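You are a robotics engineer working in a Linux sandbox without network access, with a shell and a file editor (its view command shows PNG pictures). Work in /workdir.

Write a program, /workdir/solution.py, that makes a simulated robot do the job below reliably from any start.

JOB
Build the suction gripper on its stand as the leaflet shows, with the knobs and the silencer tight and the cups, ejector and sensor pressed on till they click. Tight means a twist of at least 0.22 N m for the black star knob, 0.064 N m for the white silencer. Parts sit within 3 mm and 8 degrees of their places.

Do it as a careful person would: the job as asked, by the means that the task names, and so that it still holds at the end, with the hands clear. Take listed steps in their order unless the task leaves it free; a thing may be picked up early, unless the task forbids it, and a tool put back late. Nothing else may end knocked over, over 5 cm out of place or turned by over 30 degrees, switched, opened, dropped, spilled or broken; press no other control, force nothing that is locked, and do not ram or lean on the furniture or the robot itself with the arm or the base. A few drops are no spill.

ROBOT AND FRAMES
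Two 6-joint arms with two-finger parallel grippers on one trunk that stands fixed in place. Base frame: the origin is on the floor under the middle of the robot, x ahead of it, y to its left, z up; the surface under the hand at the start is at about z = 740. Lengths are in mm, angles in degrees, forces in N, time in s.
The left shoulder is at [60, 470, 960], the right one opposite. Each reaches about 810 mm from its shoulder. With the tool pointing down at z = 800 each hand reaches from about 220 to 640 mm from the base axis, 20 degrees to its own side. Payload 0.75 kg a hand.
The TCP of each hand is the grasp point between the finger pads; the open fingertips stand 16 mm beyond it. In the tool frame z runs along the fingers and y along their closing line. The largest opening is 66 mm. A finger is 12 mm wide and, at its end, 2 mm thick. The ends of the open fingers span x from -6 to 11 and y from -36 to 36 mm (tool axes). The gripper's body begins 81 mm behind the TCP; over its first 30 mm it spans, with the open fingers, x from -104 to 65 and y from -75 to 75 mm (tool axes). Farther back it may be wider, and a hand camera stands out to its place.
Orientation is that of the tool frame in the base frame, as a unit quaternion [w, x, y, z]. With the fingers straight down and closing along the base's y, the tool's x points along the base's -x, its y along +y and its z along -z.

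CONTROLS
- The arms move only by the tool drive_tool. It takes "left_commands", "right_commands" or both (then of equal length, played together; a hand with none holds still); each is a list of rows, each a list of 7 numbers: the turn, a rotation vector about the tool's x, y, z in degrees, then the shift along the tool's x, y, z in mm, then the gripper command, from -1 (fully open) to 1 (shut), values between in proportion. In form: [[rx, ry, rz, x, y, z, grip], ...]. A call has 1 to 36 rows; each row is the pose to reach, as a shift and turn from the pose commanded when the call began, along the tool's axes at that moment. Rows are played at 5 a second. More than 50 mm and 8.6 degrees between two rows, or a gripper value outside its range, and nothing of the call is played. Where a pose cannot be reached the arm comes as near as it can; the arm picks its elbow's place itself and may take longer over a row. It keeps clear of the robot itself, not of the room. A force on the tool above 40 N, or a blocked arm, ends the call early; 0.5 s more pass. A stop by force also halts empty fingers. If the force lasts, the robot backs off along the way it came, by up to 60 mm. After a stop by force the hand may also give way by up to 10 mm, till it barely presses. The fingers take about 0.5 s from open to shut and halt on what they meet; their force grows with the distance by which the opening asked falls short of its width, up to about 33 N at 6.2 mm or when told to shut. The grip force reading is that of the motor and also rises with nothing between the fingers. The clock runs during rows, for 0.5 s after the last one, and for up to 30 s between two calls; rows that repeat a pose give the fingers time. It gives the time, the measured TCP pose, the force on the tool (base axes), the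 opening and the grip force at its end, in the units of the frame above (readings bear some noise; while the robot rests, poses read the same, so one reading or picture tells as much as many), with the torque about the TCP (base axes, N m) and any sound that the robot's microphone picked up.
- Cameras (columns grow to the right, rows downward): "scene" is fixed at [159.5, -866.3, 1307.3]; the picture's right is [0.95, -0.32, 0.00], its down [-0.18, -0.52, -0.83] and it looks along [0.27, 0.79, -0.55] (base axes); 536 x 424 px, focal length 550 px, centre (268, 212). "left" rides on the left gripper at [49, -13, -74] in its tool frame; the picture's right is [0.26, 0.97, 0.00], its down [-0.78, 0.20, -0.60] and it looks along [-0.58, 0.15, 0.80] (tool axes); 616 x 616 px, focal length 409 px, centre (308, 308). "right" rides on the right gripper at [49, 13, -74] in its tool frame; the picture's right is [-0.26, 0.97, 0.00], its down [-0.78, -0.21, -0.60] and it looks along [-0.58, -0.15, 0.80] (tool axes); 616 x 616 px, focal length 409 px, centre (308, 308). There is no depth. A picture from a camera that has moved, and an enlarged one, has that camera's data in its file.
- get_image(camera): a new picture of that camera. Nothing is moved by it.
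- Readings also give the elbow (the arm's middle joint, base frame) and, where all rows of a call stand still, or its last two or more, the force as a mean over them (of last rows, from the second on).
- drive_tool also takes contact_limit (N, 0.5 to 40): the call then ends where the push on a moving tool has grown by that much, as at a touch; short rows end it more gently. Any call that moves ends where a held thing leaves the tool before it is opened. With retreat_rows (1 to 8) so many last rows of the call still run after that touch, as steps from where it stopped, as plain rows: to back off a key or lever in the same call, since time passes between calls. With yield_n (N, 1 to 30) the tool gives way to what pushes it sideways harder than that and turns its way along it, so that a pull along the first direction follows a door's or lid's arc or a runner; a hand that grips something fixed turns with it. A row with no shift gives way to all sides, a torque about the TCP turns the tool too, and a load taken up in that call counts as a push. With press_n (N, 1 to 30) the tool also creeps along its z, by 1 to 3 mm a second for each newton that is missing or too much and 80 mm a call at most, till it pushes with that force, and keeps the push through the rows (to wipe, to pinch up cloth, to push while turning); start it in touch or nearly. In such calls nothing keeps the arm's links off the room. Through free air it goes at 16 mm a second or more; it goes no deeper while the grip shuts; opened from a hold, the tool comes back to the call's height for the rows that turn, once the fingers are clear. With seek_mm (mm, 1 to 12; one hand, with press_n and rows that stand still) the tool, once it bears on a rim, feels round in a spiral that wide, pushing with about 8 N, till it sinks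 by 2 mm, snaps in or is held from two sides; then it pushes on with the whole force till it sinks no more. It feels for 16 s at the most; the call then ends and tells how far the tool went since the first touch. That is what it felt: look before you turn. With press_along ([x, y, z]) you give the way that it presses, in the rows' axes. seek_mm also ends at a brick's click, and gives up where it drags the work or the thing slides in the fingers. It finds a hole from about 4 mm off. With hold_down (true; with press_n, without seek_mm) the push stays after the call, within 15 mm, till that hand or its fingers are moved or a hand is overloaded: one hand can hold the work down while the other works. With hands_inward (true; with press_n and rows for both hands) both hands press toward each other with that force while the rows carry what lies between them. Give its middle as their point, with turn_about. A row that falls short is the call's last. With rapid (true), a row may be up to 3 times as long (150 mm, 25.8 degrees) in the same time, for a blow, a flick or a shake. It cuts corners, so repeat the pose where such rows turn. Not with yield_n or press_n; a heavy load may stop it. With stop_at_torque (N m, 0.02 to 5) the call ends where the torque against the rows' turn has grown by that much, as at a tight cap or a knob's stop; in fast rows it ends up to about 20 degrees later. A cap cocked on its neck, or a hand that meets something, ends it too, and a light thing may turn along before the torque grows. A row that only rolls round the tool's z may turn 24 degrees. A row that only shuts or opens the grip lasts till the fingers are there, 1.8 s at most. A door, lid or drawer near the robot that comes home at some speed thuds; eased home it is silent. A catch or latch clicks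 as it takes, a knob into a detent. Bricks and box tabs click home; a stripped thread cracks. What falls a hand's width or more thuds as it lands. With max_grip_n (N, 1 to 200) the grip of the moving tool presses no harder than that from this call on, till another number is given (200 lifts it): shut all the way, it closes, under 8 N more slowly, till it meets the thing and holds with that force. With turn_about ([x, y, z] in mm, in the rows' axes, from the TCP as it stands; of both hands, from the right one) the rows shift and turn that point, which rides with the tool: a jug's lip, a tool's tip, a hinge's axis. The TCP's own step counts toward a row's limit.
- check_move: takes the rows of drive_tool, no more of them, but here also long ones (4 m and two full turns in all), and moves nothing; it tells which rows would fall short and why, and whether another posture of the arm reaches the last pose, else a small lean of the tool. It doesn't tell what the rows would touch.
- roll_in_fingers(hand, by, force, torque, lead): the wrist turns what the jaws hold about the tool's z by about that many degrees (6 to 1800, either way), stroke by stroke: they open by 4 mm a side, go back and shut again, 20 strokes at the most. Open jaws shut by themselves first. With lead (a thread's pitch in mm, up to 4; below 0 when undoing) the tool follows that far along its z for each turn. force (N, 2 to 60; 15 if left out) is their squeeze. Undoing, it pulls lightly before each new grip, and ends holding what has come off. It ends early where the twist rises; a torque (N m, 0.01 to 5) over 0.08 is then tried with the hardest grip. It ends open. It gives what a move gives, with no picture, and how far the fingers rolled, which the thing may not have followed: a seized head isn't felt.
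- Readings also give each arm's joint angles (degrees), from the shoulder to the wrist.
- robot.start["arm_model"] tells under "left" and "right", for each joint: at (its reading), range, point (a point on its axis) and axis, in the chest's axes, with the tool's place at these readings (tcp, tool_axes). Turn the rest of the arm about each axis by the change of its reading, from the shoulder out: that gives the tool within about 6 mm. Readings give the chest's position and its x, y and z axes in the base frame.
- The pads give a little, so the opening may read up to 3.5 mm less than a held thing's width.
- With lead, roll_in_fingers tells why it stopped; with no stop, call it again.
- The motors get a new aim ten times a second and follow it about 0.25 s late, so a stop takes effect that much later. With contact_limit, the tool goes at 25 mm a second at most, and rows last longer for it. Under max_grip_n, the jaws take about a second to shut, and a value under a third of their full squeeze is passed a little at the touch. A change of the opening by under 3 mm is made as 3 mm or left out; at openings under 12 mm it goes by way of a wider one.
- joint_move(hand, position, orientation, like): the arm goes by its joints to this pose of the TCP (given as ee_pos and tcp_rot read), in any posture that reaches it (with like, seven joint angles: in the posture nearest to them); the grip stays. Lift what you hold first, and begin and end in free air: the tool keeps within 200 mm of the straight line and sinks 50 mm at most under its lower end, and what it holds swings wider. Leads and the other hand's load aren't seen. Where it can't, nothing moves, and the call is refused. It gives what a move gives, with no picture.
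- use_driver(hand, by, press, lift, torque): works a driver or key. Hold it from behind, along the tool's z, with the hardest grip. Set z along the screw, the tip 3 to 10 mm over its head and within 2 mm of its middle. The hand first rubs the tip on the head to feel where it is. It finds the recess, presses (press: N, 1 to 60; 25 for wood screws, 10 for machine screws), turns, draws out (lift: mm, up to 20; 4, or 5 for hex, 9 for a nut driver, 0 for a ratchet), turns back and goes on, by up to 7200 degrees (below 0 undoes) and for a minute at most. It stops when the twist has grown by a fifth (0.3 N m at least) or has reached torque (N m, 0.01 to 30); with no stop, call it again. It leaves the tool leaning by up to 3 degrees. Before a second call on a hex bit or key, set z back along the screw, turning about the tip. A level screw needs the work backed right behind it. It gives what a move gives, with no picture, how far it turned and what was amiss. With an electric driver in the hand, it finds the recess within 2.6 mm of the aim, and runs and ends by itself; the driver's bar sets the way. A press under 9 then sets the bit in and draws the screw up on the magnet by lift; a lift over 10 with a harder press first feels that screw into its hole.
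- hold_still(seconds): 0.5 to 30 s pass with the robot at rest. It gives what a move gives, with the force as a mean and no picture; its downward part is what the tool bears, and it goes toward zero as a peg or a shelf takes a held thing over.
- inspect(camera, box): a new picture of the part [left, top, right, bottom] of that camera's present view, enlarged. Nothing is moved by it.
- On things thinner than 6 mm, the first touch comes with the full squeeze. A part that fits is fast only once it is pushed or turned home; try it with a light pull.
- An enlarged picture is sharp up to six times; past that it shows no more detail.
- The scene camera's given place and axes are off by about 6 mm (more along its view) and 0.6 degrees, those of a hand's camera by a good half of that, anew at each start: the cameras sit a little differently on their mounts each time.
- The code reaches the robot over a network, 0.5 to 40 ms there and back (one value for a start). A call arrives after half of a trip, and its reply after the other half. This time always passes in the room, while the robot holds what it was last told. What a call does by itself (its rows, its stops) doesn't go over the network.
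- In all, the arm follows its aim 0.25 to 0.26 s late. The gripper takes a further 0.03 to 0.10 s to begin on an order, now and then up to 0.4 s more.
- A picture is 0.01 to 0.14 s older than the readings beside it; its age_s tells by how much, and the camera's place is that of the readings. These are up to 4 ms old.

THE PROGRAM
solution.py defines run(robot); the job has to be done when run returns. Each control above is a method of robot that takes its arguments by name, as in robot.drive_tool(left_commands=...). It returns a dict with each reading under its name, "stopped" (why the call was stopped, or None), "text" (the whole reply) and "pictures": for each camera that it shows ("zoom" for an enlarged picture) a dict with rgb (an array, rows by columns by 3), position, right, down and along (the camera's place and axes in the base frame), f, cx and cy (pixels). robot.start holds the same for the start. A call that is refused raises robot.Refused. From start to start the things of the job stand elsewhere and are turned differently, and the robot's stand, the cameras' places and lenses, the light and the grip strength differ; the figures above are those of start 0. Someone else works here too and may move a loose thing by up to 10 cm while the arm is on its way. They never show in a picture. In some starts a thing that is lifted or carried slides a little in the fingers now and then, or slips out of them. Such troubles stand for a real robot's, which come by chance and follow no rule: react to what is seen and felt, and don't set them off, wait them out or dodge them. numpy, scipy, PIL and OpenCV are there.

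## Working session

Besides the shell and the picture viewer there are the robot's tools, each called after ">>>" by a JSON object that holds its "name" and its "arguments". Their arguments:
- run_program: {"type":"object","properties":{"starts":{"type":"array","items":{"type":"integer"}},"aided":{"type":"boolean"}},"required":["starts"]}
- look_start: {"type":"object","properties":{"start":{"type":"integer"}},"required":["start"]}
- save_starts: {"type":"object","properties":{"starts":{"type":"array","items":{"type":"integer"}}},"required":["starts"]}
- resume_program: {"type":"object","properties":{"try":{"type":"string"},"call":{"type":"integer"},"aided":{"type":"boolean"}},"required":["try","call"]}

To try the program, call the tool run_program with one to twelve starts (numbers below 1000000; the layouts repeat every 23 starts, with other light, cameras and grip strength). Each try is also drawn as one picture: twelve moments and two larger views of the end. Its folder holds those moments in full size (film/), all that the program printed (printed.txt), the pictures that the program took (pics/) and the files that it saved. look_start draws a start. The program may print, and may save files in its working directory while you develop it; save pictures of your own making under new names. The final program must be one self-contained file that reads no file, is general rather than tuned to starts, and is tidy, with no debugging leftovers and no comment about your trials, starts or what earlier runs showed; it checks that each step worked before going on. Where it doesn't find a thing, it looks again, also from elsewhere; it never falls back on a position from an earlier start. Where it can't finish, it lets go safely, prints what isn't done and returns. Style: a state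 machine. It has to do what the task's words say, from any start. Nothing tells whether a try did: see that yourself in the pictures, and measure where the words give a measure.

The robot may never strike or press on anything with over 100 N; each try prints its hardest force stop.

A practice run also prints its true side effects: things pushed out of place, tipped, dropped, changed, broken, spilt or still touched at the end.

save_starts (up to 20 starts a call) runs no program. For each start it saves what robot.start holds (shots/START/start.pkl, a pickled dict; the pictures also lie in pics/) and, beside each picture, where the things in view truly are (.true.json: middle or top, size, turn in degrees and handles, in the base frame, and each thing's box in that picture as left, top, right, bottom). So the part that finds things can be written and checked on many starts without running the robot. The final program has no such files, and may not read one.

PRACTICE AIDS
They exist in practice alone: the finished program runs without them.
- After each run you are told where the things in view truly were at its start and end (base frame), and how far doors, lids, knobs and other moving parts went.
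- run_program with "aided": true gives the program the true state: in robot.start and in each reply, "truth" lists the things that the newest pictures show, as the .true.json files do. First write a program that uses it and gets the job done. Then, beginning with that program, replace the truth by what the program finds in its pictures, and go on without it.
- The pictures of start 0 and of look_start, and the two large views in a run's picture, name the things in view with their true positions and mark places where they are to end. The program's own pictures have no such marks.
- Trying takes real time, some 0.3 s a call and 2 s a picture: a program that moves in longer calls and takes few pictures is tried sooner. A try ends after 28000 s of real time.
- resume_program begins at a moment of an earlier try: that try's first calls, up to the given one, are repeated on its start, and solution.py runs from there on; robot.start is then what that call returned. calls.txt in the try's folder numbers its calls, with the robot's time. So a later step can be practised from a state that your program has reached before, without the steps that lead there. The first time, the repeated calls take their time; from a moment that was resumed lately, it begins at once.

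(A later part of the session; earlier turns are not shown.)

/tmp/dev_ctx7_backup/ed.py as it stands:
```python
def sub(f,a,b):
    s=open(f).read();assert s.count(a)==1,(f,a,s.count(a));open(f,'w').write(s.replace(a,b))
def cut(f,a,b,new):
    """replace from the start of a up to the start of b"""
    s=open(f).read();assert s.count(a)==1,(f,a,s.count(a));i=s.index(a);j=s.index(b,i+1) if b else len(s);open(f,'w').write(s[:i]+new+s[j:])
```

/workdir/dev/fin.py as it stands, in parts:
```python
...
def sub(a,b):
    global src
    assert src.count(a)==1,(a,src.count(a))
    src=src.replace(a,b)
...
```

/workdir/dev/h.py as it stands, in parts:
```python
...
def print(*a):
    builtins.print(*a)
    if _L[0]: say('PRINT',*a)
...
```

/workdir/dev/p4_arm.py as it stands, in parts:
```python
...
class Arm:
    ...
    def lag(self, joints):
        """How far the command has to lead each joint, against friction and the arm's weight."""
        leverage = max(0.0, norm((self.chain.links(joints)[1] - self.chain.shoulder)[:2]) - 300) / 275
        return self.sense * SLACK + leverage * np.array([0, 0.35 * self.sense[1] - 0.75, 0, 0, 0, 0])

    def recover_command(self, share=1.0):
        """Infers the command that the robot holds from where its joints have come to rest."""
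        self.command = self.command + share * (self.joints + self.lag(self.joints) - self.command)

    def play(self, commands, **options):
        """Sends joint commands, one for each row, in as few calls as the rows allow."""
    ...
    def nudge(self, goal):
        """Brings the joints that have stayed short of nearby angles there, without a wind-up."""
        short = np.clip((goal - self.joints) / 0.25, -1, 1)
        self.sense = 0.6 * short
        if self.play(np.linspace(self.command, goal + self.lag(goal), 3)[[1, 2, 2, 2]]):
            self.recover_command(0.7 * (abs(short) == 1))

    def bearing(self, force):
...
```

```bash
cd /workdir; for r in 048_start40 048_start49 047_start26; do echo $r; grep -n -B9 "does not settle round" runs/$r/log.txt | grep "miss\|PRINT" | cut -c1-120; done; echo; grep -h "settled miss\|regrip miss" runs/048_*/log.txt | awk '{print $2}' | sort | uniq -c; cat > /tmp/nd.py <<'E'
import glob,re,numpy as np
seqs=[]
for d in glob.glob('/workdir/runs/04[78]_*'):
    cur=None
    for l in open(d+'/log.txt'):
        if 'regrip miss' in l or 'settled miss' in l:
            v=np.array([float(x) for x in re.findall(r'-?\d+\.?\d*',l.split('miss')[1])])
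            if 'regrip' in l: cur=[v];seqs.append((d,cur))
            else: cur.append(v)
import collections
print(collections.Counter(len(s) for _,s in seqs))
for d,s in seqs:
    if len(s)>=5: print(d[-11:],' '.join(str(np.round(v,1).tolist()) for v in s))
E
python3 /tmp/nd.py
```

```text
048_start40
1246-      settled miss [-2.1  0.6 -4.4]
1248-      settled miss [-2.3  0.8 -1.4]
1250-      settled miss [ 0.2 -1.8 -0.7]
1252-      settled miss [-1.8  1.  -5. ]
1254-      settled miss [-1.8  1.3 -4.8]
1255:      PRINT silencer, screw: the hand does not settle round the part
048_start49
982-      settled miss [-3.9 -5.7 -4.9]
984-      settled miss [-0.9 -2.1  5.2]
986-      settled miss [-2.  -4.2 -5.7]
988-      settled miss [1.8 1.7 6.4]
990-      settled miss [-2.2 -4.1 -5.7]
991:      PRINT silencer, screw: the hand does not settle round the part
047_start26
1003-      settled miss [0.1 0.1 4.4]
1005-      settled miss [2.4 2.  1.6]
1007-      settled miss [-0.5 -3.5 -5.4]
1009-      settled miss [3.1 3.1 2. ]
1011-      settled miss [ 0.  -1.5 -4.4]
1012:      PRINT silencer, screw: the hand does not settle round the part

    666 miss
Counter({1: 265, 3: 90, 2: 81, 4: 64, 5: 23, 7: 15, 6: 12})
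048_start46 [-3.6, 0.3, -3.2] [-1.7, 0.1, -2.9] [-2.2, 0.3, -2.6] [-2.3, 0.5, -2.3] [-1.6, 0.1, -1.8] [-1.4, -0.1, -1.3] [-1.0, -0.4, -1.0]
047_start29 [-1.4, 0.6, -4.0] [-1.7, 1.2, -3.5] [-1.2, -0.3, -1.8] [-1.6, 0.2, -1.5] [-1.4, -0.2, -1.2]
047_start29 [1.2, 1.6, 0.9] [0.9, 1.3, 1.0] [0.9, 1.3, 1.0] [0.9, 1.3, 1.0] [-0.6, 2.1, 0.9] [-0.7, -0.4, 1.1]
047_start28 [1.4, 1.1, 7.4] [0.4, 0.9, 3.9] [0.2, 0.6, 2.9] [0.4, 0.9, 2.7] [0.4, 0.9, 1.4]
047_start28 [1.1, 0.3, -4.2] [-0.6, -1.0, -4.5] [-0.6, -1.8, -3.7] [1.4, 0.7, -1.5] [0.2, 0.1, -1.7]
047_start35 [1.6, 0.1, 0.8] [1.5, 0.4, 1.1] [1.7, -0.2, -0.1] [-0.3, 1.8, -3.3] [1.2, 0.2, 0.1]
047_start16 [0.6, -2.5, 5.3] [-0.4, -2.3, 4.1] [-1.0, -0.6, 2.0] [-2.0, 0.6, -1.5] [-1.3, -0.8, 0.5]
047_start16 [2.3, 0.8, 4.8] [2.9, 0.1, 4.8] [1.2, 1.0, 1.1] [2.1, -0.8, 1.1] [0.7, 0.4, 0.3]
047_start16 [-1.1, -0.2, -4.0] [-0.5, -0.7, -3.6] [-0.5, -0.9, -2.4] [-1.3, 0.7, -1.9] [0.3, -1.0, 1.9]
048_start37 [-2.7, -0.6, -3.4] [-2.6, -0.4, -3.3] [-0.7, -1.0, -2.9] [-1.1, 0.0, -2.7] [-0.7, -0.7, -0.5]
048_start37 [-1.4, -1.6, 0.2] [-0.5, -1.6, 0.4] [-0.2, -1.8, 0.6] [-0.9, -1.2, 0.7] [-0.8, -1.2, 0.9]
048_start37 [0.2, -0.9, 2.2] [0.3, -1.6, 2.1] [1.1, -2.4, 2.3] [-0.0, -1.5, 2.2] [-0.0, -1.5, 2.3] [0.1, -1.5, 2.3] [0.1, -1.5, 2.3]
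048_start37 [-0.0, -2.4, 7.6] [-0.6, -1.6, 4.5] [-0.8, -1.4, 3.2] [-1.8, 0.0, -0.9] [-0.9, -0.4, 0.7]
048_start37 [-1.0, 0.2, -2.7] [-0.8, -0.6, -2.2] [-0.0, -1.4, -2.2] [-1.5, 0.4, -3.3] [-0.2, -1.0, 0.2]
048_start37 [-0.0, -2.1, 2.1] [-0.8, -1.0, -5.7] [-2.1, 1.3, -2.4] [0.3, -2.4, 0.9] [-1.8, 0.9, -3.1] [-1.4, 0.5, -0.8]
047_start26 [1.1, 0.2, 3.0] [0.9, 0.2, 2.9] [0.0, 1.8, -1.1] [-0.3, 2.1, 0.0] [0.7, 1.1, -0.1]
047_start26 [2.4, -1.3, 3.0] [2.1, -1.5, 3.5] [1.2, 1.2, 2.7] [0.9, -0.6, 3.1] [0.6, -1.1, 0.1]
047_start26 [2.0, -0.9, -2.5] [1.1, -0.7, -6.3] [1.4, -0.8, -2.2] [1.4, -0.1, 4.5] [-0.1, -1.7, -4.5] [0.9, -1.0, 5.3] [1.1, -0.7, -3.7]
047_start26 [1.8, -1.7, 4.1] [1.7, -1.1, 0.6] [0.8, -1.6, -1.0] [1.1, -2.1, -1.9] [1.6, -0.9, 4.0] [0.9, -1.4, -1.0] [0.8, -1.4, 0.4]
047_start26 [2.9, -1.8, 1.3] [2.4, 0.5, 0.8] [0.1, 0.1, 4.4] [2.4, 2.0, 1.6] [-0.5, -3.5, -5.4] [3.1, 3.1, 2.0] [0.0, -1.5, -4.4]
047_start26 [0.1, 1.0, -3.1] [-0.8, 1.7, -2.3] [0.6, -0.4, 2.4] [0.3, 0.6, -2.5] [-0.7, 2.0, -1.4] [1.3, -2.3, 3.7] [1.3, -1.4, 2.4]
047_start19 [1.8, 1.3, 3.8] [1.6, 1.1, 3.0] [1.9, 0.7, 2.3] [0.9, 1.2, 1.3] [0.4, 1.2, 0.7]
048_start40 [0.1, 0.8, 3.2] [0.6, -1.5, 5.3] [1.7, -2.0, 5.1] [1.0, -0.6, 2.6] [0.9, -0.5, 2.4] [0.6, -0.1, 1.5]
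048_start40 [1.2, -0.0, 2.8] [1.6, -1.0, -0.4] [0.1, 0.8, -3.4] [0.6, 0.2, 3.8] [1.3, -0.7, 0.2]
048_start40 [0.6, 0.5, 5.7] [0.9, -0.0, 5.4] [1.7, -0.6, 3.8] [0.1, 1.4, 1.6] [0.2, 0.5, 0.5]
048_start40 [-1.6, -1.3, -2.0] [0.3, -2.6, -0.3] [-2.1, 0.6, -4.4] [-2.3, 0.8, -1.4] [0.2, -1.8, -0.7] [-1.8, 1.0, -5.0] [-1.8, 1.3, -4.8]
048_start40 [-1.2, 0.2, 3.5] [-0.4, -0.4, 3.7] [-1.1, -1.7, 2.3] [-2.7, 0.3, -2.3] [0.3, -3.0, -0.5] [-0.9, -1.1, -0.9]
048_start28 [1.1, -1.2, 3.6] [1.4, -0.9, 2.3] [1.3, -0.8, 2.1] [1.2, -0.5, 1.8] [0.7, -0.3, 1.3]
048_start35 [1.9, 0.5, 5.4] [2.1, 0.9, 3.1] [1.5, 0.2, 2.0] [1.3, 0.1, 1.7] [1.1, 0.0, 1.5]
048_start35 [0.3, -0.8, -2.8] [0.5, -0.5, -2.7] [0.1, -1.1, -2.4] [-0.8, -2.5, -2.1] [0.7, 1.0, 6.9] [-0.3, -1.0, 0.8]
048_start35 [0.1, -1.0, 2.5] [0.8, -2.2, -0.0] [-0.3, -3.4, 2.1] [3.0, 2.1, 5.2] [-0.1, -2.7, -1.4] [-0.4, -1.2, 0.9]
048_start39 [-1.7, 0.1, -4.0] [-1.8, 0.4, -3.7] [-1.4, 0.9, -3.3] [-1.4, -0.2, -1.5] [-1.2, -0.3, -1.1]
048_start39 [2.3, -0.9, 5.6] [2.8, -1.3, 4.5] [1.3, 0.8, 1.8] [1.9, -0.6, 1.7] [1.8, -0.6, 1.6] [1.5, -0.4, 1.4] [1.5, -0.4, 1.4]
048_start49 [0.5, 0.8, 5.2] [1.2, 1.0, 3.2] [1.5, 0.7, 2.0] [1.4, 0.6, 1.8] [1.3, 0.5, 1.6] [1.0, 0.2, 1.6]
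048_start49 [0.7, -1.2, 1.8] [1.4, -0.4, 1.8] [0.9, -1.1, 2.0] [0.9, -1.1, 1.5] [1.6, -0.3, 1.4] [1.6, -0.3, 1.3] [1.5, -0.3, 1.2]
048_start49 [1.0, -0.6, 2.6] [0.8, -0.7, 3.8] [1.6, 0.5, 2.3] [2.5, 1.4, 1.2] [1.9, 0.4, 6.2] [1.7, 0.5, 2.6] [0.9, -0.3, 0.3]
048_start49 [-1.2, -2.6, 1.1] [-0.1, -1.1, 4.0] [-3.9, -5.7, -4.9] [-0.9, -2.1, 5.2] [-2.0, -4.2, -5.7] [1.8, 1.7, 6.4] [-2.2, -4.1, -5.7]
048_start49 [0.1, 0.1, 4.6] [1.0, -0.1, 3.3] [1.0, -0.1, 2.9] [-0.1, 1.9, -3.0] [-0.8, 1.0, -2.0] [0.7, -0.0, -1.7]
048_start49 [3.0, -2.0, 2.6] [2.3, -1.4, 1.7] [1.3, 1.1, 3.2] [1.6, -0.4, 3.4] [2.1, -0.7, 2.0] [1.4, 0.3, -1.2]
047_start25 [-1.9, -0.9, 0.8] [-1.3, -1.3, 0.5] [-1.3, -1.2, 0.5] [-0.9, -1.5, 0.4] [-0.9, -1.3, 0.4]
047_start25 [-0.0, -2.6, 5.6] [-0.6, -2.0, 1.6] [-0.9, -1.3, 3.7] [-0.1, -2.7, 2.8] [-0.5, -1.7, 1.0] [-0.5, -1.5, 0.8] [-0.5, -1.4, 0.7]
048_start31 [-0.5, -2.0, 4.9] [0.3, -2.6, 5.0] [-1.8, -0.2, -0.5] [-0.2, -1.6, -0.5] [-1.6, -0.3, -0.3] [-1.6, -0.1, -0.2]
048_start48 [-0.7, -2.1, 8.1] [-0.0, -2.7, 6.6] [-0.8, -1.4, 2.7] [-2.4, 0.2, -1.8] [-0.5, -1.8, 0.6] [-1.5, -0.6, 0.6] [-1.6, -0.2, 0.9]
048_start48 [-1.5, 0.2, -4.8] [-1.1, -0.4, -2.4] [-1.4, 0.3, -5.5] [-1.6, 0.6, -5.1] [-0.6, -0.1, 0.2]
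048_start47 [2.1, 0.4, 2.2] [2.8, 0.5, 2.1] [2.1, 0.3, 0.6] [-1.4, 1.8, -4.5] [-1.6, 2.3, -3.2] [0.3, 0.4, 1.0]
048_start47 [2.6, -1.4, 2.9] [3.6, -1.6, 2.7] [0.7, 1.4, -1.3] [0.4, 1.4, -1.1] [0.4, 1.2, -0.8]
047_start32 [-1.2, -0.8, -1.3] [-1.3, -0.6, -1.2] [-0.8, -2.3, 0.6] [-0.9, -1.6, 0.1] [-0.8, -1.4, 0.1] [-0.8, -1.3, 0.2]
047_start32 [-1.5, 0.5, -0.1] [-1.5, -0.9, 0.8] [-0.5, -1.7, 1.0] [-0.4, -1.7, 1.1] [-0.3, -1.8, 1.1] [-0.3, -1.7, 1.1] [-0.3, -1.6, 1.1]
047_start32 [-0.0, -2.4, 3.3] [-0.6, -2.1, 3.3] [0.3, -2.0, 1.9] [0.4, -1.9, 1.7] [-1.1, -0.0, 0.5]
047_start32 [-0.4, -1.3, -3.0] [1.0, -1.1, -2.3] [0.4, -0.7, -4.1] [-0.2, -1.4, -1.7] [1.3, 0.8, -1.1] [-0.3, -1.7, -0.5] [1.7, 1.0, 1.9]
```

```bash
cat > /tmp/sim.py <<'E'
import numpy as np
rng=np.random.default_rng(0)
def run(rev,share,same):
    N=20000;S=0.5
    s=rng.uniform(0.12,0.7,N); d=s*rng.uniform(0.5,1,N); b=rng.normal(0,0.3,N)
    sense=np.ones(N); cmd=S*sense; q=cmd+b-d
    ok=np.zeros(N,bool);out=[]
    for k in range(6):
        ok|=abs(q)<0.2; out.append(ok.mean())
        short=np.clip(-q/0.25,-1,1)
        new=np.where(short*sense<0,rev,0.6)*short
        sense=new; cmd=S*sense
        e=cmd+b-q; qn=np.where(abs(e)>s,cmd+b-np.sign(e)*d,q); q=np.where(ok,q,qn)
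        w=share*(abs(short)==1)*((q*short<0) if same else 1)
        b=b-w*(q+S*sense-cmd)
    ok|=abs(q)<0.2
    return np.round(out+[ok.mean()],2),round((abs(q)>0.45).mean(),3)
for rev in (0.6,0.4,0.2,0.01):
  for share in (0.7,0.5):
    for same in (0,1): print(rev,share,same,*run(rev,share,same))
E
python3 /tmp/sim.py
```

```text
0.6 0.7 0 [0.39 0.61 0.78 0.91 0.93 0.93 0.93] 0.0
0.6 0.7 1 [0.38 0.6  0.8  0.93 0.94 0.94 0.94] 0.0
0.6 0.5 0 [0.39 0.6  0.71 0.8  0.87 0.88 0.88] 0.0
0.6 0.5 1 [0.39 0.6  0.73 0.81 0.88 0.89 0.89] 0.0
0.4 0.7 0 [0.39 0.57 0.81 0.93 0.94 0.94 0.94] 0.0
0.4 0.7 1 [0.4  0.57 0.81 0.93 0.94 0.94 0.94] 0.0
0.4 0.5 0 [0.39 0.57 0.76 0.82 0.89 0.9  0.9 ] 0.0
0.4 0.5 1 [0.39 0.57 0.77 0.83 0.9  0.9  0.9 ] 0.0
0.2 0.7 0 [0.39 0.52 0.8  0.93 0.94 0.94 0.94] 0.0
0.2 0.7 1 [0.39 0.52 0.8  0.92 0.94 0.94 0.94] 0.0
0.2 0.5 0 [0.39 0.52 0.78 0.83 0.9  0.91 0.91] 0.0
0.2 0.5 1 [0.39 0.51 0.77 0.82 0.89 0.9  0.9 ] 0.0
0.01 0.7 0 [0.39 0.47 0.75 0.89 0.93 0.93 0.93] 0.0
0.01 0.7 1 [0.39 0.47 0.75 0.88 0.93 0.93 0.93] 0.0
0.01 0.5 0 [0.39 0.46 0.77 0.82 0.89 0.9  0.9 ] 0.0
0.01 0.5 1 [0.38 0.46 0.76 0.82 0.9  0.9  0.9 ] 0.0
```

```bash
cd /workdir/dev && python3 - <<'E'
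from ed import *
sub('p4_arm.py','''        """Brings the joints that have stayed short of nearby angles there, without a wind-up."""
        short = np.clip((goal - self.joints) / 0.25, -1, 1)
        self.sense = 0.6 * short
        if self.play(np.linspace(self.command, goal + self.lag(goal), 3)[[1, 2, 2, 2]]):
            self.recover_command(0.7 * (abs(short) == 1))
''','''        """Brings the joints to nearby angles without a wind-up, and more gently those that have overshot."""
        short = np.clip((goal - self.joints) / 0.25, -1, 1)
        self.sense = np.where(short * self.sense < 0, 0.3, 0.6) * short
        if self.play(np.linspace(self.command, goal + self.lag(goal), 3)[[1, 2, 2, 2]]):
            self.recover_command(0.7 * ((abs(short) == 1) & (short * (goal - self.joints) > 0)))
''')
E
python3 fin.py; cd ..; wc solution.py; sed -n 1,60p solution.py; grep -n "open(\|truth\|pickle\|note(\|say(" solution.py; sed -n 283,322p dev/p9_job.py
```

```text
2094 lines
once: []
attrs never read: set()
unused in find_leaflet {'row'}
  2094  14136 114446 solution.py
"""Builds the suction gripper on its stand, in the order of the leaflet.

The hand cameras fit solid models of the stand, the parts and the fingers to the edges in their pictures.
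These fits calibrate the arms and guide every grasp and every insertion. A state machine takes each part
from the table to its seat, checks the outcome and repeats the steps that failed.
Lengths are in mm, angles in degrees, forces in N.
"""
import copy
import itertools
import re

import cv2
import numpy as np
from scipy.optimize import least_squares, linear_sum_assignment
from scipy.spatial import ConvexHull
from scipy.spatial.transform import Rotation

TABLE = 740.0
TIP = np.array([3.6, 0.0, 15.5])  # middle between the fingertips, in the tool frame
EX, EY, EZ = np.eye(3)
norm, inv = np.linalg.norm, np.linalg.inv


# ---------------------------------------------------------------- poses

def turn(vector):
    """Rotation matrix of a rotation vector."""
    return cv2.Rodrigues(np.radians(np.asarray(vector, float)))[0]


def turn_vector(matrix):
    return np.degrees(Rotation.from_matrix(matrix[:3, :3]).as_rotvec())


def nearest_rotation(axes):
    left, _, right = np.linalg.svd(np.array(axes, float).T)
    return left @ right


def pose(position=(0, 0, 0), rotation=np.eye(3)):
    result = np.eye(4)
    result[:3, :3], result[:3, 3] = rotation, position
    return result


def shift(x=0.0, y=0.0, z=0.0):
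    return pose((x, y, z))


def spin(x=0.0, y=0.0, z=0.0):
    return pose(rotation=turn((x, y, z)))


def step(vector):
    """Pose made of a rotation vector and a shift."""
    return pose(vector[3:6], turn(vector[:3]))


def step_vector(transform):
    return np.r_[turn_vector(transform), transform[:3, 3]]
        note("load", view, fit)
        say("in hand", step_vector(arm.mount @ fit.place @ self.move.put))
        if fit.support > 0.5:
            load.place = arm.mount @ (on_its_hole(view, fit.place) if load.kind == "arm" and self.move.seated else fit.place)
        require(fit.support > 0.5 or not self.move.seated, "the part does not show in the fingers")

    def measure_seat(self, view):
        """The seat's pose as this picture shows it: first the whole stand is fitted, then what carries the seat."""
        world, seat, load = self.world, self.seat, view.arm.load
        held = [self.part.body if load is None else (view.arm.load_solids, view.tool @ load.place)]
        fitted = [part.body for part in world.fitted.values()]
        fit = track(view, STAND, inv(view.camera) @ world.stand, [0.3, 0.3, 0.3, 2, 2, 1.5], view.bodies(held + fitted),
                    inv(world.stand) @ world.seat_pose(seat), 6.0)
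        note("stand", view, fit)
        require(fit.support > 0.4 or fit.expected < 120, "the stand is not where it was")
        drift = view.camera @ fit.place @ inv(world.stand) if fit.support > 0.4 and fit.count > 25 else np.eye(4)
        say("drift", step_vector(inv(world.seat_pose(seat)) @ drift @ world.seat_pose(seat)))
        base = world.fitted.get(seat.base)
        solids, place = (CLOSE[base.kind], base.place) if base else (ON_BEAM, world.stand)
        others = [(STAND if base else CRADLE, drift @ world.stand)]
        others += [(SHAPES[part.kind], drift @ part.place) for part in world.fitted.values() if part is not base]
        fit = track(view, solids, inv(view.camera) @ drift @ place, [0.3, 0.3, 0.8, 1.5, 1.5, 0.4], view.bodies(held + others),
                    shift(*seat.place[:3, 3]), 4.0)
        note("base", view, fit)
        say("base", step_vector(inv(drift @ place @ seat.place) @ view.camera @ fit.place @ seat.place))
        return (view.camera @ fit.place if fit.count > 12 else drift @ place) @ seat.place

    def measure(self):
        """Looks at the load and at its goal; gives the load's offset from the goal, in the base frame."""
        move, arm = self.move, self.move.arm
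        require(arm.width > move.grasp.least, "the part has left the fingers")
        view = arm.picture()
        self.measure_load(view)
        held = view.tool @ arm.load.place
        self.goal = nearest_twin(arm.load.kind, self.measure_seat(view) if move.seated else move.goal, held)
        self.target = self.goal @ inv(arm.load.place)
        self.offset = (held - self.goal)[:3, 3]
        say("OFFSET", self.offset, turn_vector(held @ inv(self.goal)))
        return self.offset
```

>>> {"name": "run_program", "arguments": {"starts": [20,21,22,50,51,52,53,54,55,56,57,58], "aided": false}}

```text
start 20: the program ran to its end; ended at 2093 s after 1043 calls; force stops 0; side effects: none; picture: runs/049_start20/film.png
truly, at the start (base frame, mm): green spring middle [555.0, 60.0, 751.0], turned -40.0 degrees; red cross arm middle [445.0, 315.0, 769.0], turned -90.0 degrees; red cross arm middle [386.0, -215.0, 769.0], turned 170.0 degrees; green spring middle [241.0, 381.0, 751.0], turned 102.0 degrees; green spring middle [488.0, -260.0, 751.0], turned 135.0 degrees; brass collar middle [549.0, 236.0, 746.0], turned 19.0 degrees; brass collar middle [622.0, 395.0, 746.0], turned -166.0 degrees; brass collar middle [574.0, -196.0, 746.0], turned 34.0 degrees; green spring middle [272.0, 32.0, 751.0], turned 122.0 degrees; brass collar middle [497.0, -313.0, 746.0], turned -161.0 degrees; blue suction cup middle [299.0, 378.0, 754.0], turned 2.0 degrees; blue suction cup middle [448.0, 447.0, 754.0], turned 42.0 degrees; black star knob middle [551.0, 139.0, 753.0], turned 126.0 degrees; blue suction cup middle [430.0, -335.0, 754.0], turned 162.0 degrees; blue suction cup middle [337.0, -338.0, 754.0], turned 155.0 degrees; grey vacuum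 ejector middle [525.0, 407.0, 751.0], turned -45.0 degrees
truly, at the end (base frame, mm): red cross arm middle [402.0, 190.0, 819.0], turned -91.0 degrees; red cross arm middle [400.0, -30.0, 819.0], turned 89.0 degrees; brass collar middle [468.0, 190.0, 830.0], turned 150.0 degrees; green spring middle [467.0, 190.0, 813.0], turned 169.0 degrees; blue suction cup middle [336.0, 191.0, 851.0], turned -28.0 degrees; blue suction cup middle [468.0, 190.0, 851.0], turned -2.0 degrees; black star knob middle [401.0, 190.0, 815.0], turned 93.0 degrees; blue suction cup middle [466.0, -30.0, 851.0], turned -135.0 degrees; blue suction cup middle [334.0, -29.0, 851.0], turned -175.0 degrees; grey vacuum ejector middle [400.0, 108.0, 808.0], turned -91.0 degrees; black star knob middle [399.0, -30.0, 815.0], turned -152.0 degrees; white silencer middle [400.0, 108.0, 833.0], turned 34.0 degrees; part sensor middle [399.0, 34.0, 812.0], turned -176.0 degrees
sensor, align: the way is blocked
sensor, grasp: the part does not lift
The suction gripper is built.

start 21: the program ran to its end; ended at 1960 s after 969 calls; force stops 1, the hardest at 40 N; side effects: none; picture: runs/049_start21/film.png
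truly, at the start (base frame, mm): green spring middle [513.0, -83.0, 751.0], turned -138.0 degrees; red cross arm middle [344.0, 253.0, 769.0], turned 90.0 degrees; red cross arm middle [312.0, -166.0, 769.0], turned -89.0 degrees; green spring middle [536.0, 79.0, 751.0], turned 163.0 degrees; green spring middle [220.0, -296.0, 751.0], turned 111.0 degrees; brass collar middle [542.0, 254.0, 746.0], turned -170.0 degrees; brass collar middle [485.0, 160.0, 746.0], turned 91.0 degrees; brass collar middle [493.0, -136.0, 746.0], turned 30.0 degrees; green spring middle [280.0, -229.0, 751.0], turned -159.0 degrees; brass collar middle [489.0, -221.0, 746.0], turned 92.0 degrees; blue suction cup middle [393.0, 330.0, 754.0], turned 122.0 degrees; blue suction cup middle [319.0, 376.0, 754.0], turned -35.0 degrees; black star knob middle [494.0, 327.0, 753.0], turned -133.0 degrees; blue suction cup middle [556.0, -182.0, 754.0], turned 40.0 degrees; blue suction cup middle [449.0, -204.0, 754.0], turned -177.0 degrees; grey vacuum ejector middle [485.0, -2.0, 751.0], turned 86.0 degrees
truly, at the end (base frame, mm): red cross arm middle [350.0, 141.0, 819.0], turned 90.0 degrees; green spring middle [416.0, 140.0, 813.0], turned 152.0 degrees; brass collar middle [416.0, 141.0, 830.0], turned 71.0 degrees; blue suction cup middle [416.0, 141.0, 851.0], turned 92.0 degrees; blue suction cup middle [284.0, 141.0, 851.0], turned -84.0 degrees; black star knob middle [349.0, 141.0, 815.0], turned 166.0 degrees; blue suction cup middle [416.0, -79.0, 851.0], turned 55.0 degrees; grey vacuum ejector middle [349.0, 59.0, 808.0], turned 90.0 degrees; white silencer middle [349.0, 59.0, 833.0], turned 66.0 degrees
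The suction gripper is built.

start 22: the program ran to its end; ended at 1975 s after 998 calls; force stops 0; side effects: none; picture: runs/049_start22/film.png
truly, at the start (base frame, mm): red cross arm middle [364.0, 212.0, 769.0], turned 102.0 degrees; red cross arm middle [571.0, -495.0, 769.0], turned 89.0 degrees; green spring middle [601.0, 290.0, 751.0], turned 93.0 degrees; green spring middle [271.0, 26.0, 751.0], turned 25.0 degrees; brass collar middle [545.0, -73.0, 746.0], turned 8.0 degrees; brass collar middle [502.0, 259.0, 746.0], turned 158.0 degrees; brass collar middle [378.0, -322.0, 746.0], turned -106.0 degrees; green spring middle [461.0, -306.0, 751.0], turned 151.0 degrees; brass collar middle [535.0, -307.0, 746.0], turned 38.0 degrees; blue suction cup middle [472.0, 400.0, 754.0], turned 139.0 degrees; blue suction cup middle [542.0, 153.0, 754.0], turned -133.0 degrees; black star knob middle [564.0, -194.0, 753.0], turned 110.0 degrees; blue suction cup middle [385.0, -225.0, 754.0], turned 35.0 degrees; blue suction cup middle [297.0, -167.0, 754.0], turned -109.0 degrees; grey vacuum ejector middle [469.0, 309.0, 751.0], turned -6.0 degrees; black star knob middle [572.0, 92.0, 753.0], turned -108.0 degrees
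truly, at the end (base frame, mm): red cross arm middle [400.0, 90.0, 819.0], turned 90.0 degrees; red cross arm middle [399.0, -130.0, 819.0], turned 90.0 degrees; green spring middle [465.0, 90.0, 813.0], turned 64.0 degrees; green spring middle [464.0, -131.0, 813.0], turned 9.0 degrees; brass collar middle [334.0, 90.0, 830.0], turned 9.0 degrees; brass collar middle [465.0, 91.0, 830.0], turned 144.0 degrees; brass collar middle [332.0, -130.0, 830.0], turned -91.0 degrees; green spring middle [333.0, -130.0, 813.0], turned 161.0 degrees; brass collar middle [464.0, -130.0, 830.0], turned 69.0 degrees; blue suction cup middle [334.0, 90.0, 851.0], turned 94.0 degrees; blue suction cup middle [466.0, 90.0, 851.0], turned -133.0 degrees; black star knob middle [399.0, -130.0, 815.0], turned 89.0 degrees; blue suction cup middle [333.0, -130.0, 851.0], turned 36.0 degrees; blue suction cup middle [465.0, -130.0, 851.0], turned -124.0 degrees; grey vacuum ejector middle [399.0, 8.0, 808.0], turned -90.0 degrees; black star knob middle [399.0, 90.0, 815.0], turned -164.0 degrees
second left collar, grasp: the hand does not settle over the part
The suction gripper is built.

start 50: the program ran to its end; ended at 1852 s after 904 calls; force stops 0; side effects: none; picture: runs/049_start50/film.png
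truly, at the start (base frame, mm): green spring middle [490.0, 25.0, 751.0], turned 123.0 degrees; red cross arm middle [421.0, 346.0, 769.0], turned -90.0 degrees; red cross arm middle [364.0, -174.0, 769.0], turned 179.0 degrees; green spring middle [479.0, 63.0, 751.0], turned 81.0 degrees; green spring middle [565.0, -83.0, 751.0], turned -137.0 degrees; brass collar middle [232.0, 317.0, 746.0], turned 30.0 degrees; brass collar middle [523.0, 248.0, 746.0], turned 18.0 degrees; brass collar middle [203.0, -213.0, 746.0], turned 76.0 degrees; green spring middle [536.0, -162.0, 751.0], turned 37.0 degrees; brass collar middle [584.0, -267.0, 746.0], turned -134.0 degrees; blue suction cup middle [469.0, 557.0, 754.0], turned 62.0 degrees; blue suction cup middle [461.0, 472.0, 754.0], turned -125.0 degrees; black star knob middle [497.0, 176.0, 753.0], turned 13.0 degrees; blue suction cup middle [249.0, 21.0, 754.0], turned 99.0 degrees; blue suction cup middle [258.0, -121.0, 754.0], turned -64.0 degrees; grey vacuum ejector middle [338.0, 460.0, 751.0], turned -166.0 degrees
truly, at the end (base frame, mm): green spring middle [417.0, 241.0, 813.0], turned -8.0 degrees; red cross arm middle [351.0, 241.0, 819.0], turned -91.0 degrees; red cross arm middle [350.0, 21.0, 819.0], turned 91.0 degrees; brass collar middle [417.0, 241.0, 830.0], turned 14.0 degrees; blue suction cup middle [417.0, 240.0, 851.0], turned 1.0 degrees; blue suction cup middle [285.0, 242.0, 851.0], turned -171.0 degrees; black star knob middle [350.0, 241.0, 815.0], turned -28.0 degrees; blue suction cup middle [416.0, 22.0, 851.0], turned 178.0 degrees; blue suction cup middle [284.0, 20.0, 851.0], turned -45.0 degrees; grey vacuum ejector middle [350.0, 159.0, 808.0], turned -90.0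 degrees; black star knob middle [349.0, 21.0, 815.0], turned -100.0 degrees; white silencer middle [350.0, 159.0, 833.0], turned 87.0 degrees; part sensor middle [349.0, 85.0, 812.0], turned 121.0 degrees
left cross arm, grasp: the part is not where it was
The suction gripper is built.

start 51: the program ran to its end; ended at 1835 s after 919 calls; force stops 0; side effects: none; picture: runs/049_start51/film.png
truly, at the start (base frame, mm): green spring middle [555.0, 289.0, 751.0], turned -157.0 degrees; red cross arm middle [445.0, 372.0, 769.0], turned -92.0 degrees; red cross arm middle [286.0, -95.0, 769.0], turned -71.0 degrees; green spring middle [403.0, 485.0, 751.0], turned 127.0 degrees; green spring middle [481.0, 304.0, 751.0], turned 20.0 degrees; brass collar middle [542.0, 235.0, 746.0], turned -8.0 degrees; brass collar middle [457.0, 463.0, 746.0], turned 126.0 degrees; brass collar middle [481.0, -137.0, 746.0], turned -145.0 degrees; green spring middle [485.0, -332.0, 751.0], turned 38.0 degrees; brass collar middle [520.0, 81.0, 746.0], turned 45.0 degrees; blue suction cup middle [380.0, 534.0, 754.0], turned 81.0 degrees; blue suction cup middle [497.0, 523.0, 754.0], turned 116.0 degrees; black star knob middle [529.0, -14.0, 753.0], turned 141.0 degrees; blue suction cup middle [349.0, -355.0, 754.0], turned 39.0 degrees; blue suction cup middle [276.0, -254.0, 754.0], turned 169.0 degrees; grey vacuum ejector middle [286.0, 544.0, 751.0], turned -3.0 degrees
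truly, at the end (base frame, mm): green spring middle [417.0, 239.0, 813.0], turned 171.0 degrees; red cross arm middle [351.0, 240.0, 819.0], turned -91.0 degrees; red cross arm middle [349.0, 19.0, 819.0], turned -91.0 degrees; brass collar middle [417.0, 240.0, 830.0], turned 81.0 degrees; blue suction cup middle [285.0, 241.0, 851.0], turned 20.0 degrees; blue suction cup middle [417.0, 239.0, 851.0], turned 71.0 degrees; black star knob middle [349.0, 20.0, 815.0], turned -178.0 degrees; blue suction cup middle [415.0, 18.0, 851.0], turned 128.0 degrees; blue suction cup middle [283.0, 21.0, 851.0], turned -175.0 degrees; grey vacuum ejector middle [350.0, 158.0, 808.0], turned -90.0 degrees; black star knob middle [351.0, 240.0, 815.0], turned 6.0 degrees; white silencer middle [350.0, 158.0, 833.0], turned 18.0 degrees; part sensor middle [349.0, 84.0, 812.0], turned -48.0 degrees
right star knob, grasp: the hand does not settle over the part
silencer, approach: the part is not where it was
The suction gripper is built.

start 52: the program ran to its end; ended at 1808 s after 912 calls; force stops 0; side effects: none; picture: runs/049_start52/film.png
truly, at the start (base frame, mm): green spring middle [508.0, 201.0, 751.0], turned -168.0 degrees; red cross arm middle [594.0, 309.0, 769.0], turned -171.0 degrees; red cross arm middle [449.0, -273.0, 769.0], turned 94.0 degrees; green spring middle [474.0, 237.0, 751.0], turned -32.0 degrees; green spring middle [400.0, -224.0, 751.0], turned 144.0 degrees; brass collar middle [381.0, 257.0, 746.0], turned -58.0 degrees; brass collar middle [417.0, 262.0, 746.0], turned 98.0 degrees; brass collar middle [486.0, -97.0, 746.0], turned -135.0 degrees; green spring middle [469.0, -394.0, 751.0], turned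 128.0 degrees; brass collar middle [451.0, -336.0, 746.0], turned 85.0 degrees; blue suction cup middle [316.0, 432.0, 754.0], turned 108.0 degrees; blue suction cup middle [250.0, 184.0, 754.0], turned 104.0 degrees; black star knob middle [496.0, -18.0, 753.0], turned 166.0 degrees; blue suction cup middle [252.0, -247.0, 754.0], turned 173.0 degrees; blue suction cup middle [514.0, -337.0, 754.0], turned -39.0 degrees; grey vacuum ejector middle [348.0, 324.0, 751.0], turned -129.0 degrees
truly, at the end (base frame, mm): green spring middle [285.0, 141.0, 813.0], turned 161.0 degrees; red cross arm middle [351.0, 140.0, 819.0], turned -90.0 degrees; red cross arm middle [350.0, -80.0, 819.0], turned 89.0 degrees; green spring middle [415.0, -81.0, 813.0], turned 160.0 degrees; brass collar middle [285.0, 140.0, 830.0], turned -84.0 degrees; brass collar middle [416.0, -81.0, 830.0], turned 115.0 degrees; blue suction cup middle [417.0, 140.0, 851.0], turned 62.0 degrees; blue suction cup middle [285.0, 140.0, 851.0], turned 88.0 degrees; black star knob middle [349.0, -81.0, 815.0], turned 90.0 degrees; blue suction cup middle [416.0, -81.0, 851.0], turned 174.0 degrees; blue suction cup middle [284.0, -79.0, 851.0], turned 9.0 degrees; grey vacuum ejector middle [350.0, 57.0, 808.0], turned 90.0 degrees; black star knob middle [351.0, 139.0, 815.0], turned 70.0 degrees; white silencer middle [350.0, 57.0, 833.0], turned -28.0 degrees; part sensor middle [349.0, -17.0, 812.0], turned 81.0 degrees
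The suction gripper is built.

start 53: the program ran to its end; ended at 1744 s after 873 calls; force stops 0; side effects: none; picture: runs/049_start53/film.png
truly, at the start (base frame, mm): green spring middle [499.0, 30.0, 751.0], turned 140.0 degrees; red cross arm middle [410.0, 279.0, 769.0], turned 81.0 degrees; red cross arm middle [272.0, -463.0, 769.0], turned -83.0 degrees; green spring middle [429.0, -210.0, 751.0], turned -35.0 degrees; green spring middle [502.0, 77.0, 751.0], turned 63.0 degrees; brass collar middle [242.0, 345.0, 746.0], turned 37.0 degrees; brass collar middle [291.0, 365.0, 746.0], turned -3.0 degrees; brass collar middle [288.0, -256.0, 746.0], turned -132.0 degrees; green spring middle [488.0, -245.0, 751.0], turned 105.0 degrees; brass collar middle [289.0, -202.0, 746.0], turned 117.0 degrees; blue suction cup middle [250.0, 176.0, 754.0], turned -7.0 degrees; blue suction cup middle [549.0, 294.0, 754.0], turned 75.0 degrees; black star knob middle [540.0, 160.0, 753.0], turned 139.0 degrees; blue suction cup middle [562.0, -230.0, 754.0], turned 117.0 degrees; blue suction cup middle [410.0, -385.0, 754.0], turned 139.0 degrees; grey vacuum ejector middle [494.0, 353.0, 751.0], turned -7.0 degrees
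truly, at the end (base frame, mm): green spring middle [286.0, 140.0, 813.0], turned 121.0 degrees; red cross arm middle [352.0, 139.0, 819.0], turned 89.0 degrees; red cross arm middle [349.0, -80.0, 819.0], turned -91.0 degrees; green spring middle [416.0, -81.0, 813.0], turned -21.0 degrees; brass collar middle [286.0, 140.0, 830.0], turned -35.0 degrees; brass collar middle [283.0, -80.0, 830.0], turned -116.0 degrees; green spring middle [283.0, -80.0, 813.0], turned 131.0 degrees; brass collar middle [416.0, -81.0, 830.0], turned 114.0 degrees; blue suction cup middle [286.0, 140.0, 851.0], turned -23.0 degrees; blue suction cup middle [418.0, 138.0, 851.0], turned 74.0 degrees; black star knob middle [351.0, 139.0, 815.0], turned 105.0 degrees; blue suction cup middle [415.0, -81.0, 851.0], turned 145.0 degrees; blue suction cup middle [283.0, -79.0, 851.0], turned -178.0 degrees; grey vacuum ejector middle [350.0, 57.0, 808.0], turned 89.0 degrees; black star knob middle [349.0, -81.0, 815.0], turned -31.0 degrees; white silencer middle [350.0, 57.0, 833.0], turned 79.0 degrees
sensor, grasp: the part is not where it was
The suction gripper is built.

start 54: the program ran to its end; ended at 1761 s after 876 calls; force stops 0; side effects: none; picture: runs/049_start54/film.png
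truly, at the start (base frame, mm): green spring middle [509.0, 300.0, 751.0], turned -136.0 degrees; red cross arm middle [368.0, 326.0, 769.0], turned -102.0 degrees; red cross arm middle [506.0, -147.0, 769.0], turned 115.0 degrees; green spring middle [234.0, 259.0, 751.0], turned 127.0 degrees; green spring middle [494.0, -329.0, 751.0], turned -148.0 degrees; brass collar middle [588.0, 322.0, 746.0], turned -95.0 degrees; brass collar middle [618.0, 368.0, 746.0], turned -81.0 degrees; brass collar middle [308.0, -143.0, 746.0], turned 3.0 degrees; green spring middle [611.0, 113.0, 751.0], turned -46.0 degrees; brass collar middle [595.0, 50.0, 746.0], turned -170.0 degrees; blue suction cup middle [590.0, 463.0, 754.0], turned 81.0 degrees; blue suction cup middle [503.0, 440.0, 754.0], turned -5.0 degrees; black star knob middle [524.0, 143.0, 753.0], turned 50.0 degrees; blue suction cup middle [421.0, -263.0, 754.0], turned -155.0 degrees; blue suction cup middle [302.0, -277.0, 754.0], turned 54.0 degrees; grey vacuum ejector middle [276.0, 423.0, 751.0], turned 134.0 degrees
truly, at the end (base frame, mm): green spring middle [466.0, 189.0, 813.0], turned -164.0 degrees; red cross arm middle [401.0, 190.0, 819.0], turned -91.0 degrees; red cross arm middle [399.0, -31.0, 819.0], turned 89.0 degrees; green spring middle [334.0, 190.0, 813.0], turned 82.0 degrees; green spring middle [465.0, -31.0, 813.0], turned -117.0 degrees; brass collar middle [334.0, 191.0, 830.0], turned -107.0 degrees; brass collar middle [466.0, 189.0, 830.0], turned -126.0 degrees; brass collar middle [333.0, -30.0, 830.0], turned 18.0 degrees; green spring middle [333.0, -30.0, 813.0], turned -85.0 degrees; brass collar middle [465.0, -32.0, 830.0], turned 156.0 degrees; blue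 suction cup middle [335.0, 190.0, 851.0], turned 36.0 degrees; blue suction cup middle [467.0, 189.0, 851.0], turned -48.0 degrees; black star knob middle [401.0, 189.0, 815.0], turned -28.0 degrees; blue suction cup middle [465.0, -32.0, 851.0], turned -169.0 degrees; blue suction cup middle [333.0, -31.0, 851.0], turned 60.0 degrees; grey vacuum ejector middle [400.0, 107.0, 808.0], turned -90.0 degrees
sensor, grasp: the part is not where it was
The suction gripper is built.

start 55: the program ran to its end; ended at 1853 s after 910 calls; force stops 0; side effects: none; picture: runs/049_start55/film.png
truly, at the start (base frame, mm): green spring middle [484.0, 128.0, 751.0], turned -178.0 degrees; red cross arm middle [278.0, 315.0, 769.0], turned 76.0 degrees; red cross arm middle [372.0, -262.0, 769.0], turned 111.0 degrees; green spring middle [217.0, 249.0, 751.0], turned 85.0 degrees; green spring middle [239.0, -110.0, 751.0], turned -141.0 degrees; brass collar middle [477.0, 244.0, 746.0], turned 43.0 degrees; brass collar middle [379.0, 196.0, 746.0], turned 49.0 degrees; brass collar middle [519.0, -215.0, 746.0], turned 126.0 degrees; green spring middle [492.0, 23.0, 751.0], turned -173.0 degrees; brass collar middle [185.0, -413.0, 746.0], turned -163.0 degrees; blue suction cup middle [524.0, 201.0, 754.0], turned -49.0 degrees; black star knob middle [482.0, -77.0, 753.0], turned -130.0 degrees; blue suction cup middle [548.0, -278.0, 754.0], turned 22.0 degrees; blue suction cup middle [369.0, -492.0, 754.0], turned 75.0 degrees; grey vacuum ejector middle [529.0, 351.0, 751.0], turned 162.0 degrees; black star knob middle [618.0, -261.0, 753.0], turned 76.0 degrees
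truly, at the end (base frame, mm): red cross arm middle [351.0, 89.0, 819.0], turned 90.0 degrees; red cross arm middle [349.0, -131.0, 819.0], turned 89.0 degrees; green spring middle [416.0, 89.0, 813.0], turned 178.0 degrees; brass collar middle [417.0, 89.0, 830.0], turned 27.0 degrees; blue suction cup middle [417.0, 89.0, 851.0], turned -81.0 degrees; blue suction cup middle [283.0, -130.0, 851.0], turned 54.0 degrees; grey vacuum ejector middle [350.0, 8.0, 808.0], turned -90.0 degrees; black star knob middle [351.0, 90.0, 815.0], turned 89.0 degrees; white silencer middle [350.0, 8.0, 833.0], turned 58.0 degrees
ejector, grasp: the part is not where it was
The suction gripper is built.

start 56: the program ran to its end; ended at 1839 s after 921 calls; force stops 0; side effects: none; picture: runs/049_start56/film.png
truly, at the start (base frame, mm): green spring middle [512.0, 268.0, 751.0], turned -95.0 degrees; red cross arm middle [426.0, 425.0, 769.0], turned 19.0 degrees; red cross arm middle [338.0, -125.0, 769.0], turned 86.0 degrees; green spring middle [663.0, 385.0, 751.0], turned 90.0 degrees; green spring middle [535.0, 163.0, 751.0], turned 47.0 degrees; brass collar middle [453.0, 158.0, 746.0], turned 128.0 degrees; brass collar middle [292.0, 337.0, 746.0], turned 101.0 degrees; brass collar middle [466.0, -42.0, 746.0], turned -31.0 degrees; green spring middle [573.0, 175.0, 751.0], turned 82.0 degrees; brass collar middle [510.0, -328.0, 746.0], turned 119.0 degrees; blue suction cup middle [334.0, 581.0, 754.0], turned -99.0 degrees; blue suction cup middle [251.0, 405.0, 754.0], turned -124.0 degrees; black star knob middle [530.0, 336.0, 753.0], turned 123.0 degrees; blue suction cup middle [379.0, -216.0, 754.0], turned 12.0 degrees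; blue suction cup middle [277.0, -246.0, 754.0], turned 108.0 degrees; grey vacuum ejector middle [537.0, 545.0, 751.0], turned 156.0 degrees
truly, at the end (base frame, mm): green spring middle [414.0, 241.0, 813.0], turned -123.0 degrees; red cross arm middle [349.0, 240.0, 819.0], turned 90.0 degrees; red cross arm middle [350.0, 20.0, 819.0], turned 90.0 degrees; green spring middle [416.0, 20.0, 813.0], turned 26.0 degrees; green spring middle [283.0, 239.0, 813.0], turned 27.0 degrees; brass collar middle [414.0, 240.0, 830.0], turned 99.0 degrees; brass collar middle [283.0, 239.0, 830.0], turned 116.0 degrees; brass collar middle [283.0, 20.0, 830.0], turned 41.0 degrees; green spring middle [283.0, 20.0, 813.0], turned 50.0 degrees; brass collar middle [415.0, 21.0, 830.0], turned -82.0 degrees; blue suction cup middle [283.0, 240.0, 851.0], turned -174.0 degrees; blue suction cup middle [415.0, 241.0, 851.0], turned -137.0 degrees; black star knob middle [349.0, 241.0, 815.0], turned 84.0 degrees; blue suction cup middle [416.0, 21.0, 851.0], turned 10.0 degrees; blue suction cup middle [284.0, 20.0, 851.0], turned 123.0 degrees; grey vacuum ejector middle [349.0, 159.0, 808.0], turned -90.0 degrees
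ejector, grasp: the fingers have missed the part
The suction gripper is built.

start 57: the program ran to its end; ended at 943 s after 420 calls; force stops 0; side effects: none; picture: runs/049_start57/film.png
truly, at the start (base frame, mm): green spring middle [496.0, 4.0, 751.0], turned -93.0 degrees; red cross arm middle [393.0, 444.0, 769.0], turned 160.0 degrees; red cross arm middle [410.0, -142.0, 769.0], turned 95.0 degrees; green spring middle [469.0, 328.0, 751.0], turned 158.0 degrees; green spring middle [502.0, 148.0, 751.0], turned 3.0 degrees; brass collar middle [538.0, 311.0, 746.0], turned 92.0 degrees; brass collar middle [678.0, 285.0, 746.0], turned 52.0 degrees; green spring middle [403.0, -337.0, 751.0], turned 142.0 degrees; brass collar middle [455.0, -208.0, 746.0], turned -84.0 degrees; blue suction cup middle [527.0, 588.0, 754.0], turned 100.0 degrees; blue suction cup middle [285.0, 379.0, 754.0], turned 14.0 degrees; black star knob middle [487.0, 222.0, 753.0], turned -138.0 degrees; blue suction cup middle [261.0, -180.0, 754.0], turned 74.0 degrees; grey vacuum ejector middle [522.0, 439.0, 751.0], turned -16.0 degrees; black star knob middle [519.0, 89.0, 753.0], turned -17.0 degrees; white silencer middle [330.0, -355.0, 749.0], turned -165.0 degrees
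truly, at the end (base frame, mm): green spring middle [496.0, 4.0, 751.0], turned -93.0 degrees; red cross arm middle [353.0, 237.0, 825.0], turned 88.0 degrees; red cross arm middle [344.0, 18.0, 828.0], turned 90.0 degrees; green spring middle [469.0, 328.0, 751.0], turned 158.0 degrees; green spring middle [502.0, 148.0, 751.0], turned 3.0 degrees; brass collar middle [538.0, 311.0, 746.0], turned 92.0 degrees; brass collar middle [678.0, 285.0, 746.0], turned 52.0 degrees; green spring middle [403.0, -337.0, 751.0], turned 142.0 degrees; brass collar middle [455.0, -208.0, 746.0], turned -84.0 degrees; blue suction cup middle [527.0, 588.0, 754.0], turned 100.0 degrees; blue suction cup middle [285.0, 379.0, 754.0], turned 14.0 degrees; black star knob middle [352.0, 238.0, 821.0], turned -151.0 degrees; blue suction cup middle [261.0, -180.0, 754.0], turned 74.0 degrees; blue suction cup middle [458.0, -277.0, 754.0], turned -57.0 degrees; grey vacuum ejector middle [522.0, 439.0, 751.0], turned -16.0 degrees; black star knob middle [345.0, 18.0, 824.0], turned -46.0 degrees
right star knob, screw: the hand is blocked
right star knob, verify: the stand is not where it was
right star knob, approach: the part is not where it was
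No part was found for the right star knob.
Not done: right star knob, sensor, ejector, silencer, first left spring, second left spring, first right spring, second right spring, first left collar, second left collar, first right collar, second right collar, first left cup, second left cup, first right cup, second right cup.

start 58: the program ran to its end; ended at 1702 s after 856 calls; force stops 0; side effects: none; picture: runs/049_start58/film.png
truly, at the start (base frame, mm): green spring middle [621.0, 281.0, 751.0], turned 62.0 degrees; red cross arm middle [427.0, 269.0, 769.0], turned 132.0 degrees; red cross arm middle [308.0, -284.0, 769.0], turned -106.0 degrees; green spring middle [502.0, -289.0, 751.0], turned 174.0 degrees; brass collar middle [577.0, 131.0, 746.0], turned -104.0 degrees; brass collar middle [511.0, 150.0, 746.0], turned 87.0 degrees; brass collar middle [608.0, -222.0, 746.0], turned 98.0 degrees; green spring middle [551.0, -108.0, 751.0], turned -159.0 degrees; brass collar middle [561.0, -64.0, 746.0], turned 167.0 degrees; blue suction cup middle [294.0, 389.0, 754.0], turned -98.0 degrees; blue suction cup middle [574.0, 351.0, 754.0], turned -40.0 degrees; black star knob middle [567.0, 186.0, 753.0], turned 124.0 degrees; blue suction cup middle [466.0, -414.0, 754.0], turned -22.0 degrees; blue suction cup middle [548.0, -315.0, 754.0], turned -156.0 degrees; grey vacuum ejector middle [253.0, 226.0, 751.0], turned -10.0 degrees; black star knob middle [563.0, -258.0, 753.0], turned 176.0 degrees
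truly, at the end (base frame, mm): green spring middle [465.0, 90.0, 813.0], turned 8.0 degrees; red cross arm middle [399.0, 89.0, 819.0], turned 90.0 degrees; red cross arm middle [399.0, -131.0, 819.0], turned -90.0 degrees; green spring middle [332.0, -131.0, 813.0], turned -155.0 degrees; brass collar middle [465.0, 89.0, 830.0], turned -117.0 degrees; brass collar middle [465.0, -131.0, 830.0], turned 159.0 degrees; brass collar middle [333.0, -131.0, 830.0], turned 1.0 degrees; blue suction cup middle [333.0, 90.0, 851.0], turned -142.0 degrees; blue suction cup middle [465.0, 89.0, 851.0], turned -72.0 degrees; black star knob middle [399.0, 89.0, 815.0], turned 74.0 degrees; blue suction cup middle [465.0, -131.0, 851.0], turned 8.0 degrees; blue suction cup middle [333.0, -131.0, 851.0], turned -113.0 degrees; grey vacuum ejector middle [399.0, 7.0, 808.0], turned 90.0 degrees; black star knob middle [399.0, -131.0, 815.0], turned 169.0 degrees; white silencer middle [399.0, 7.0, 833.0], turned 62.0 degrees; part sensor middle [399.0, -67.0, 812.0], turned 2.0 degrees
The suction gripper is built.
```

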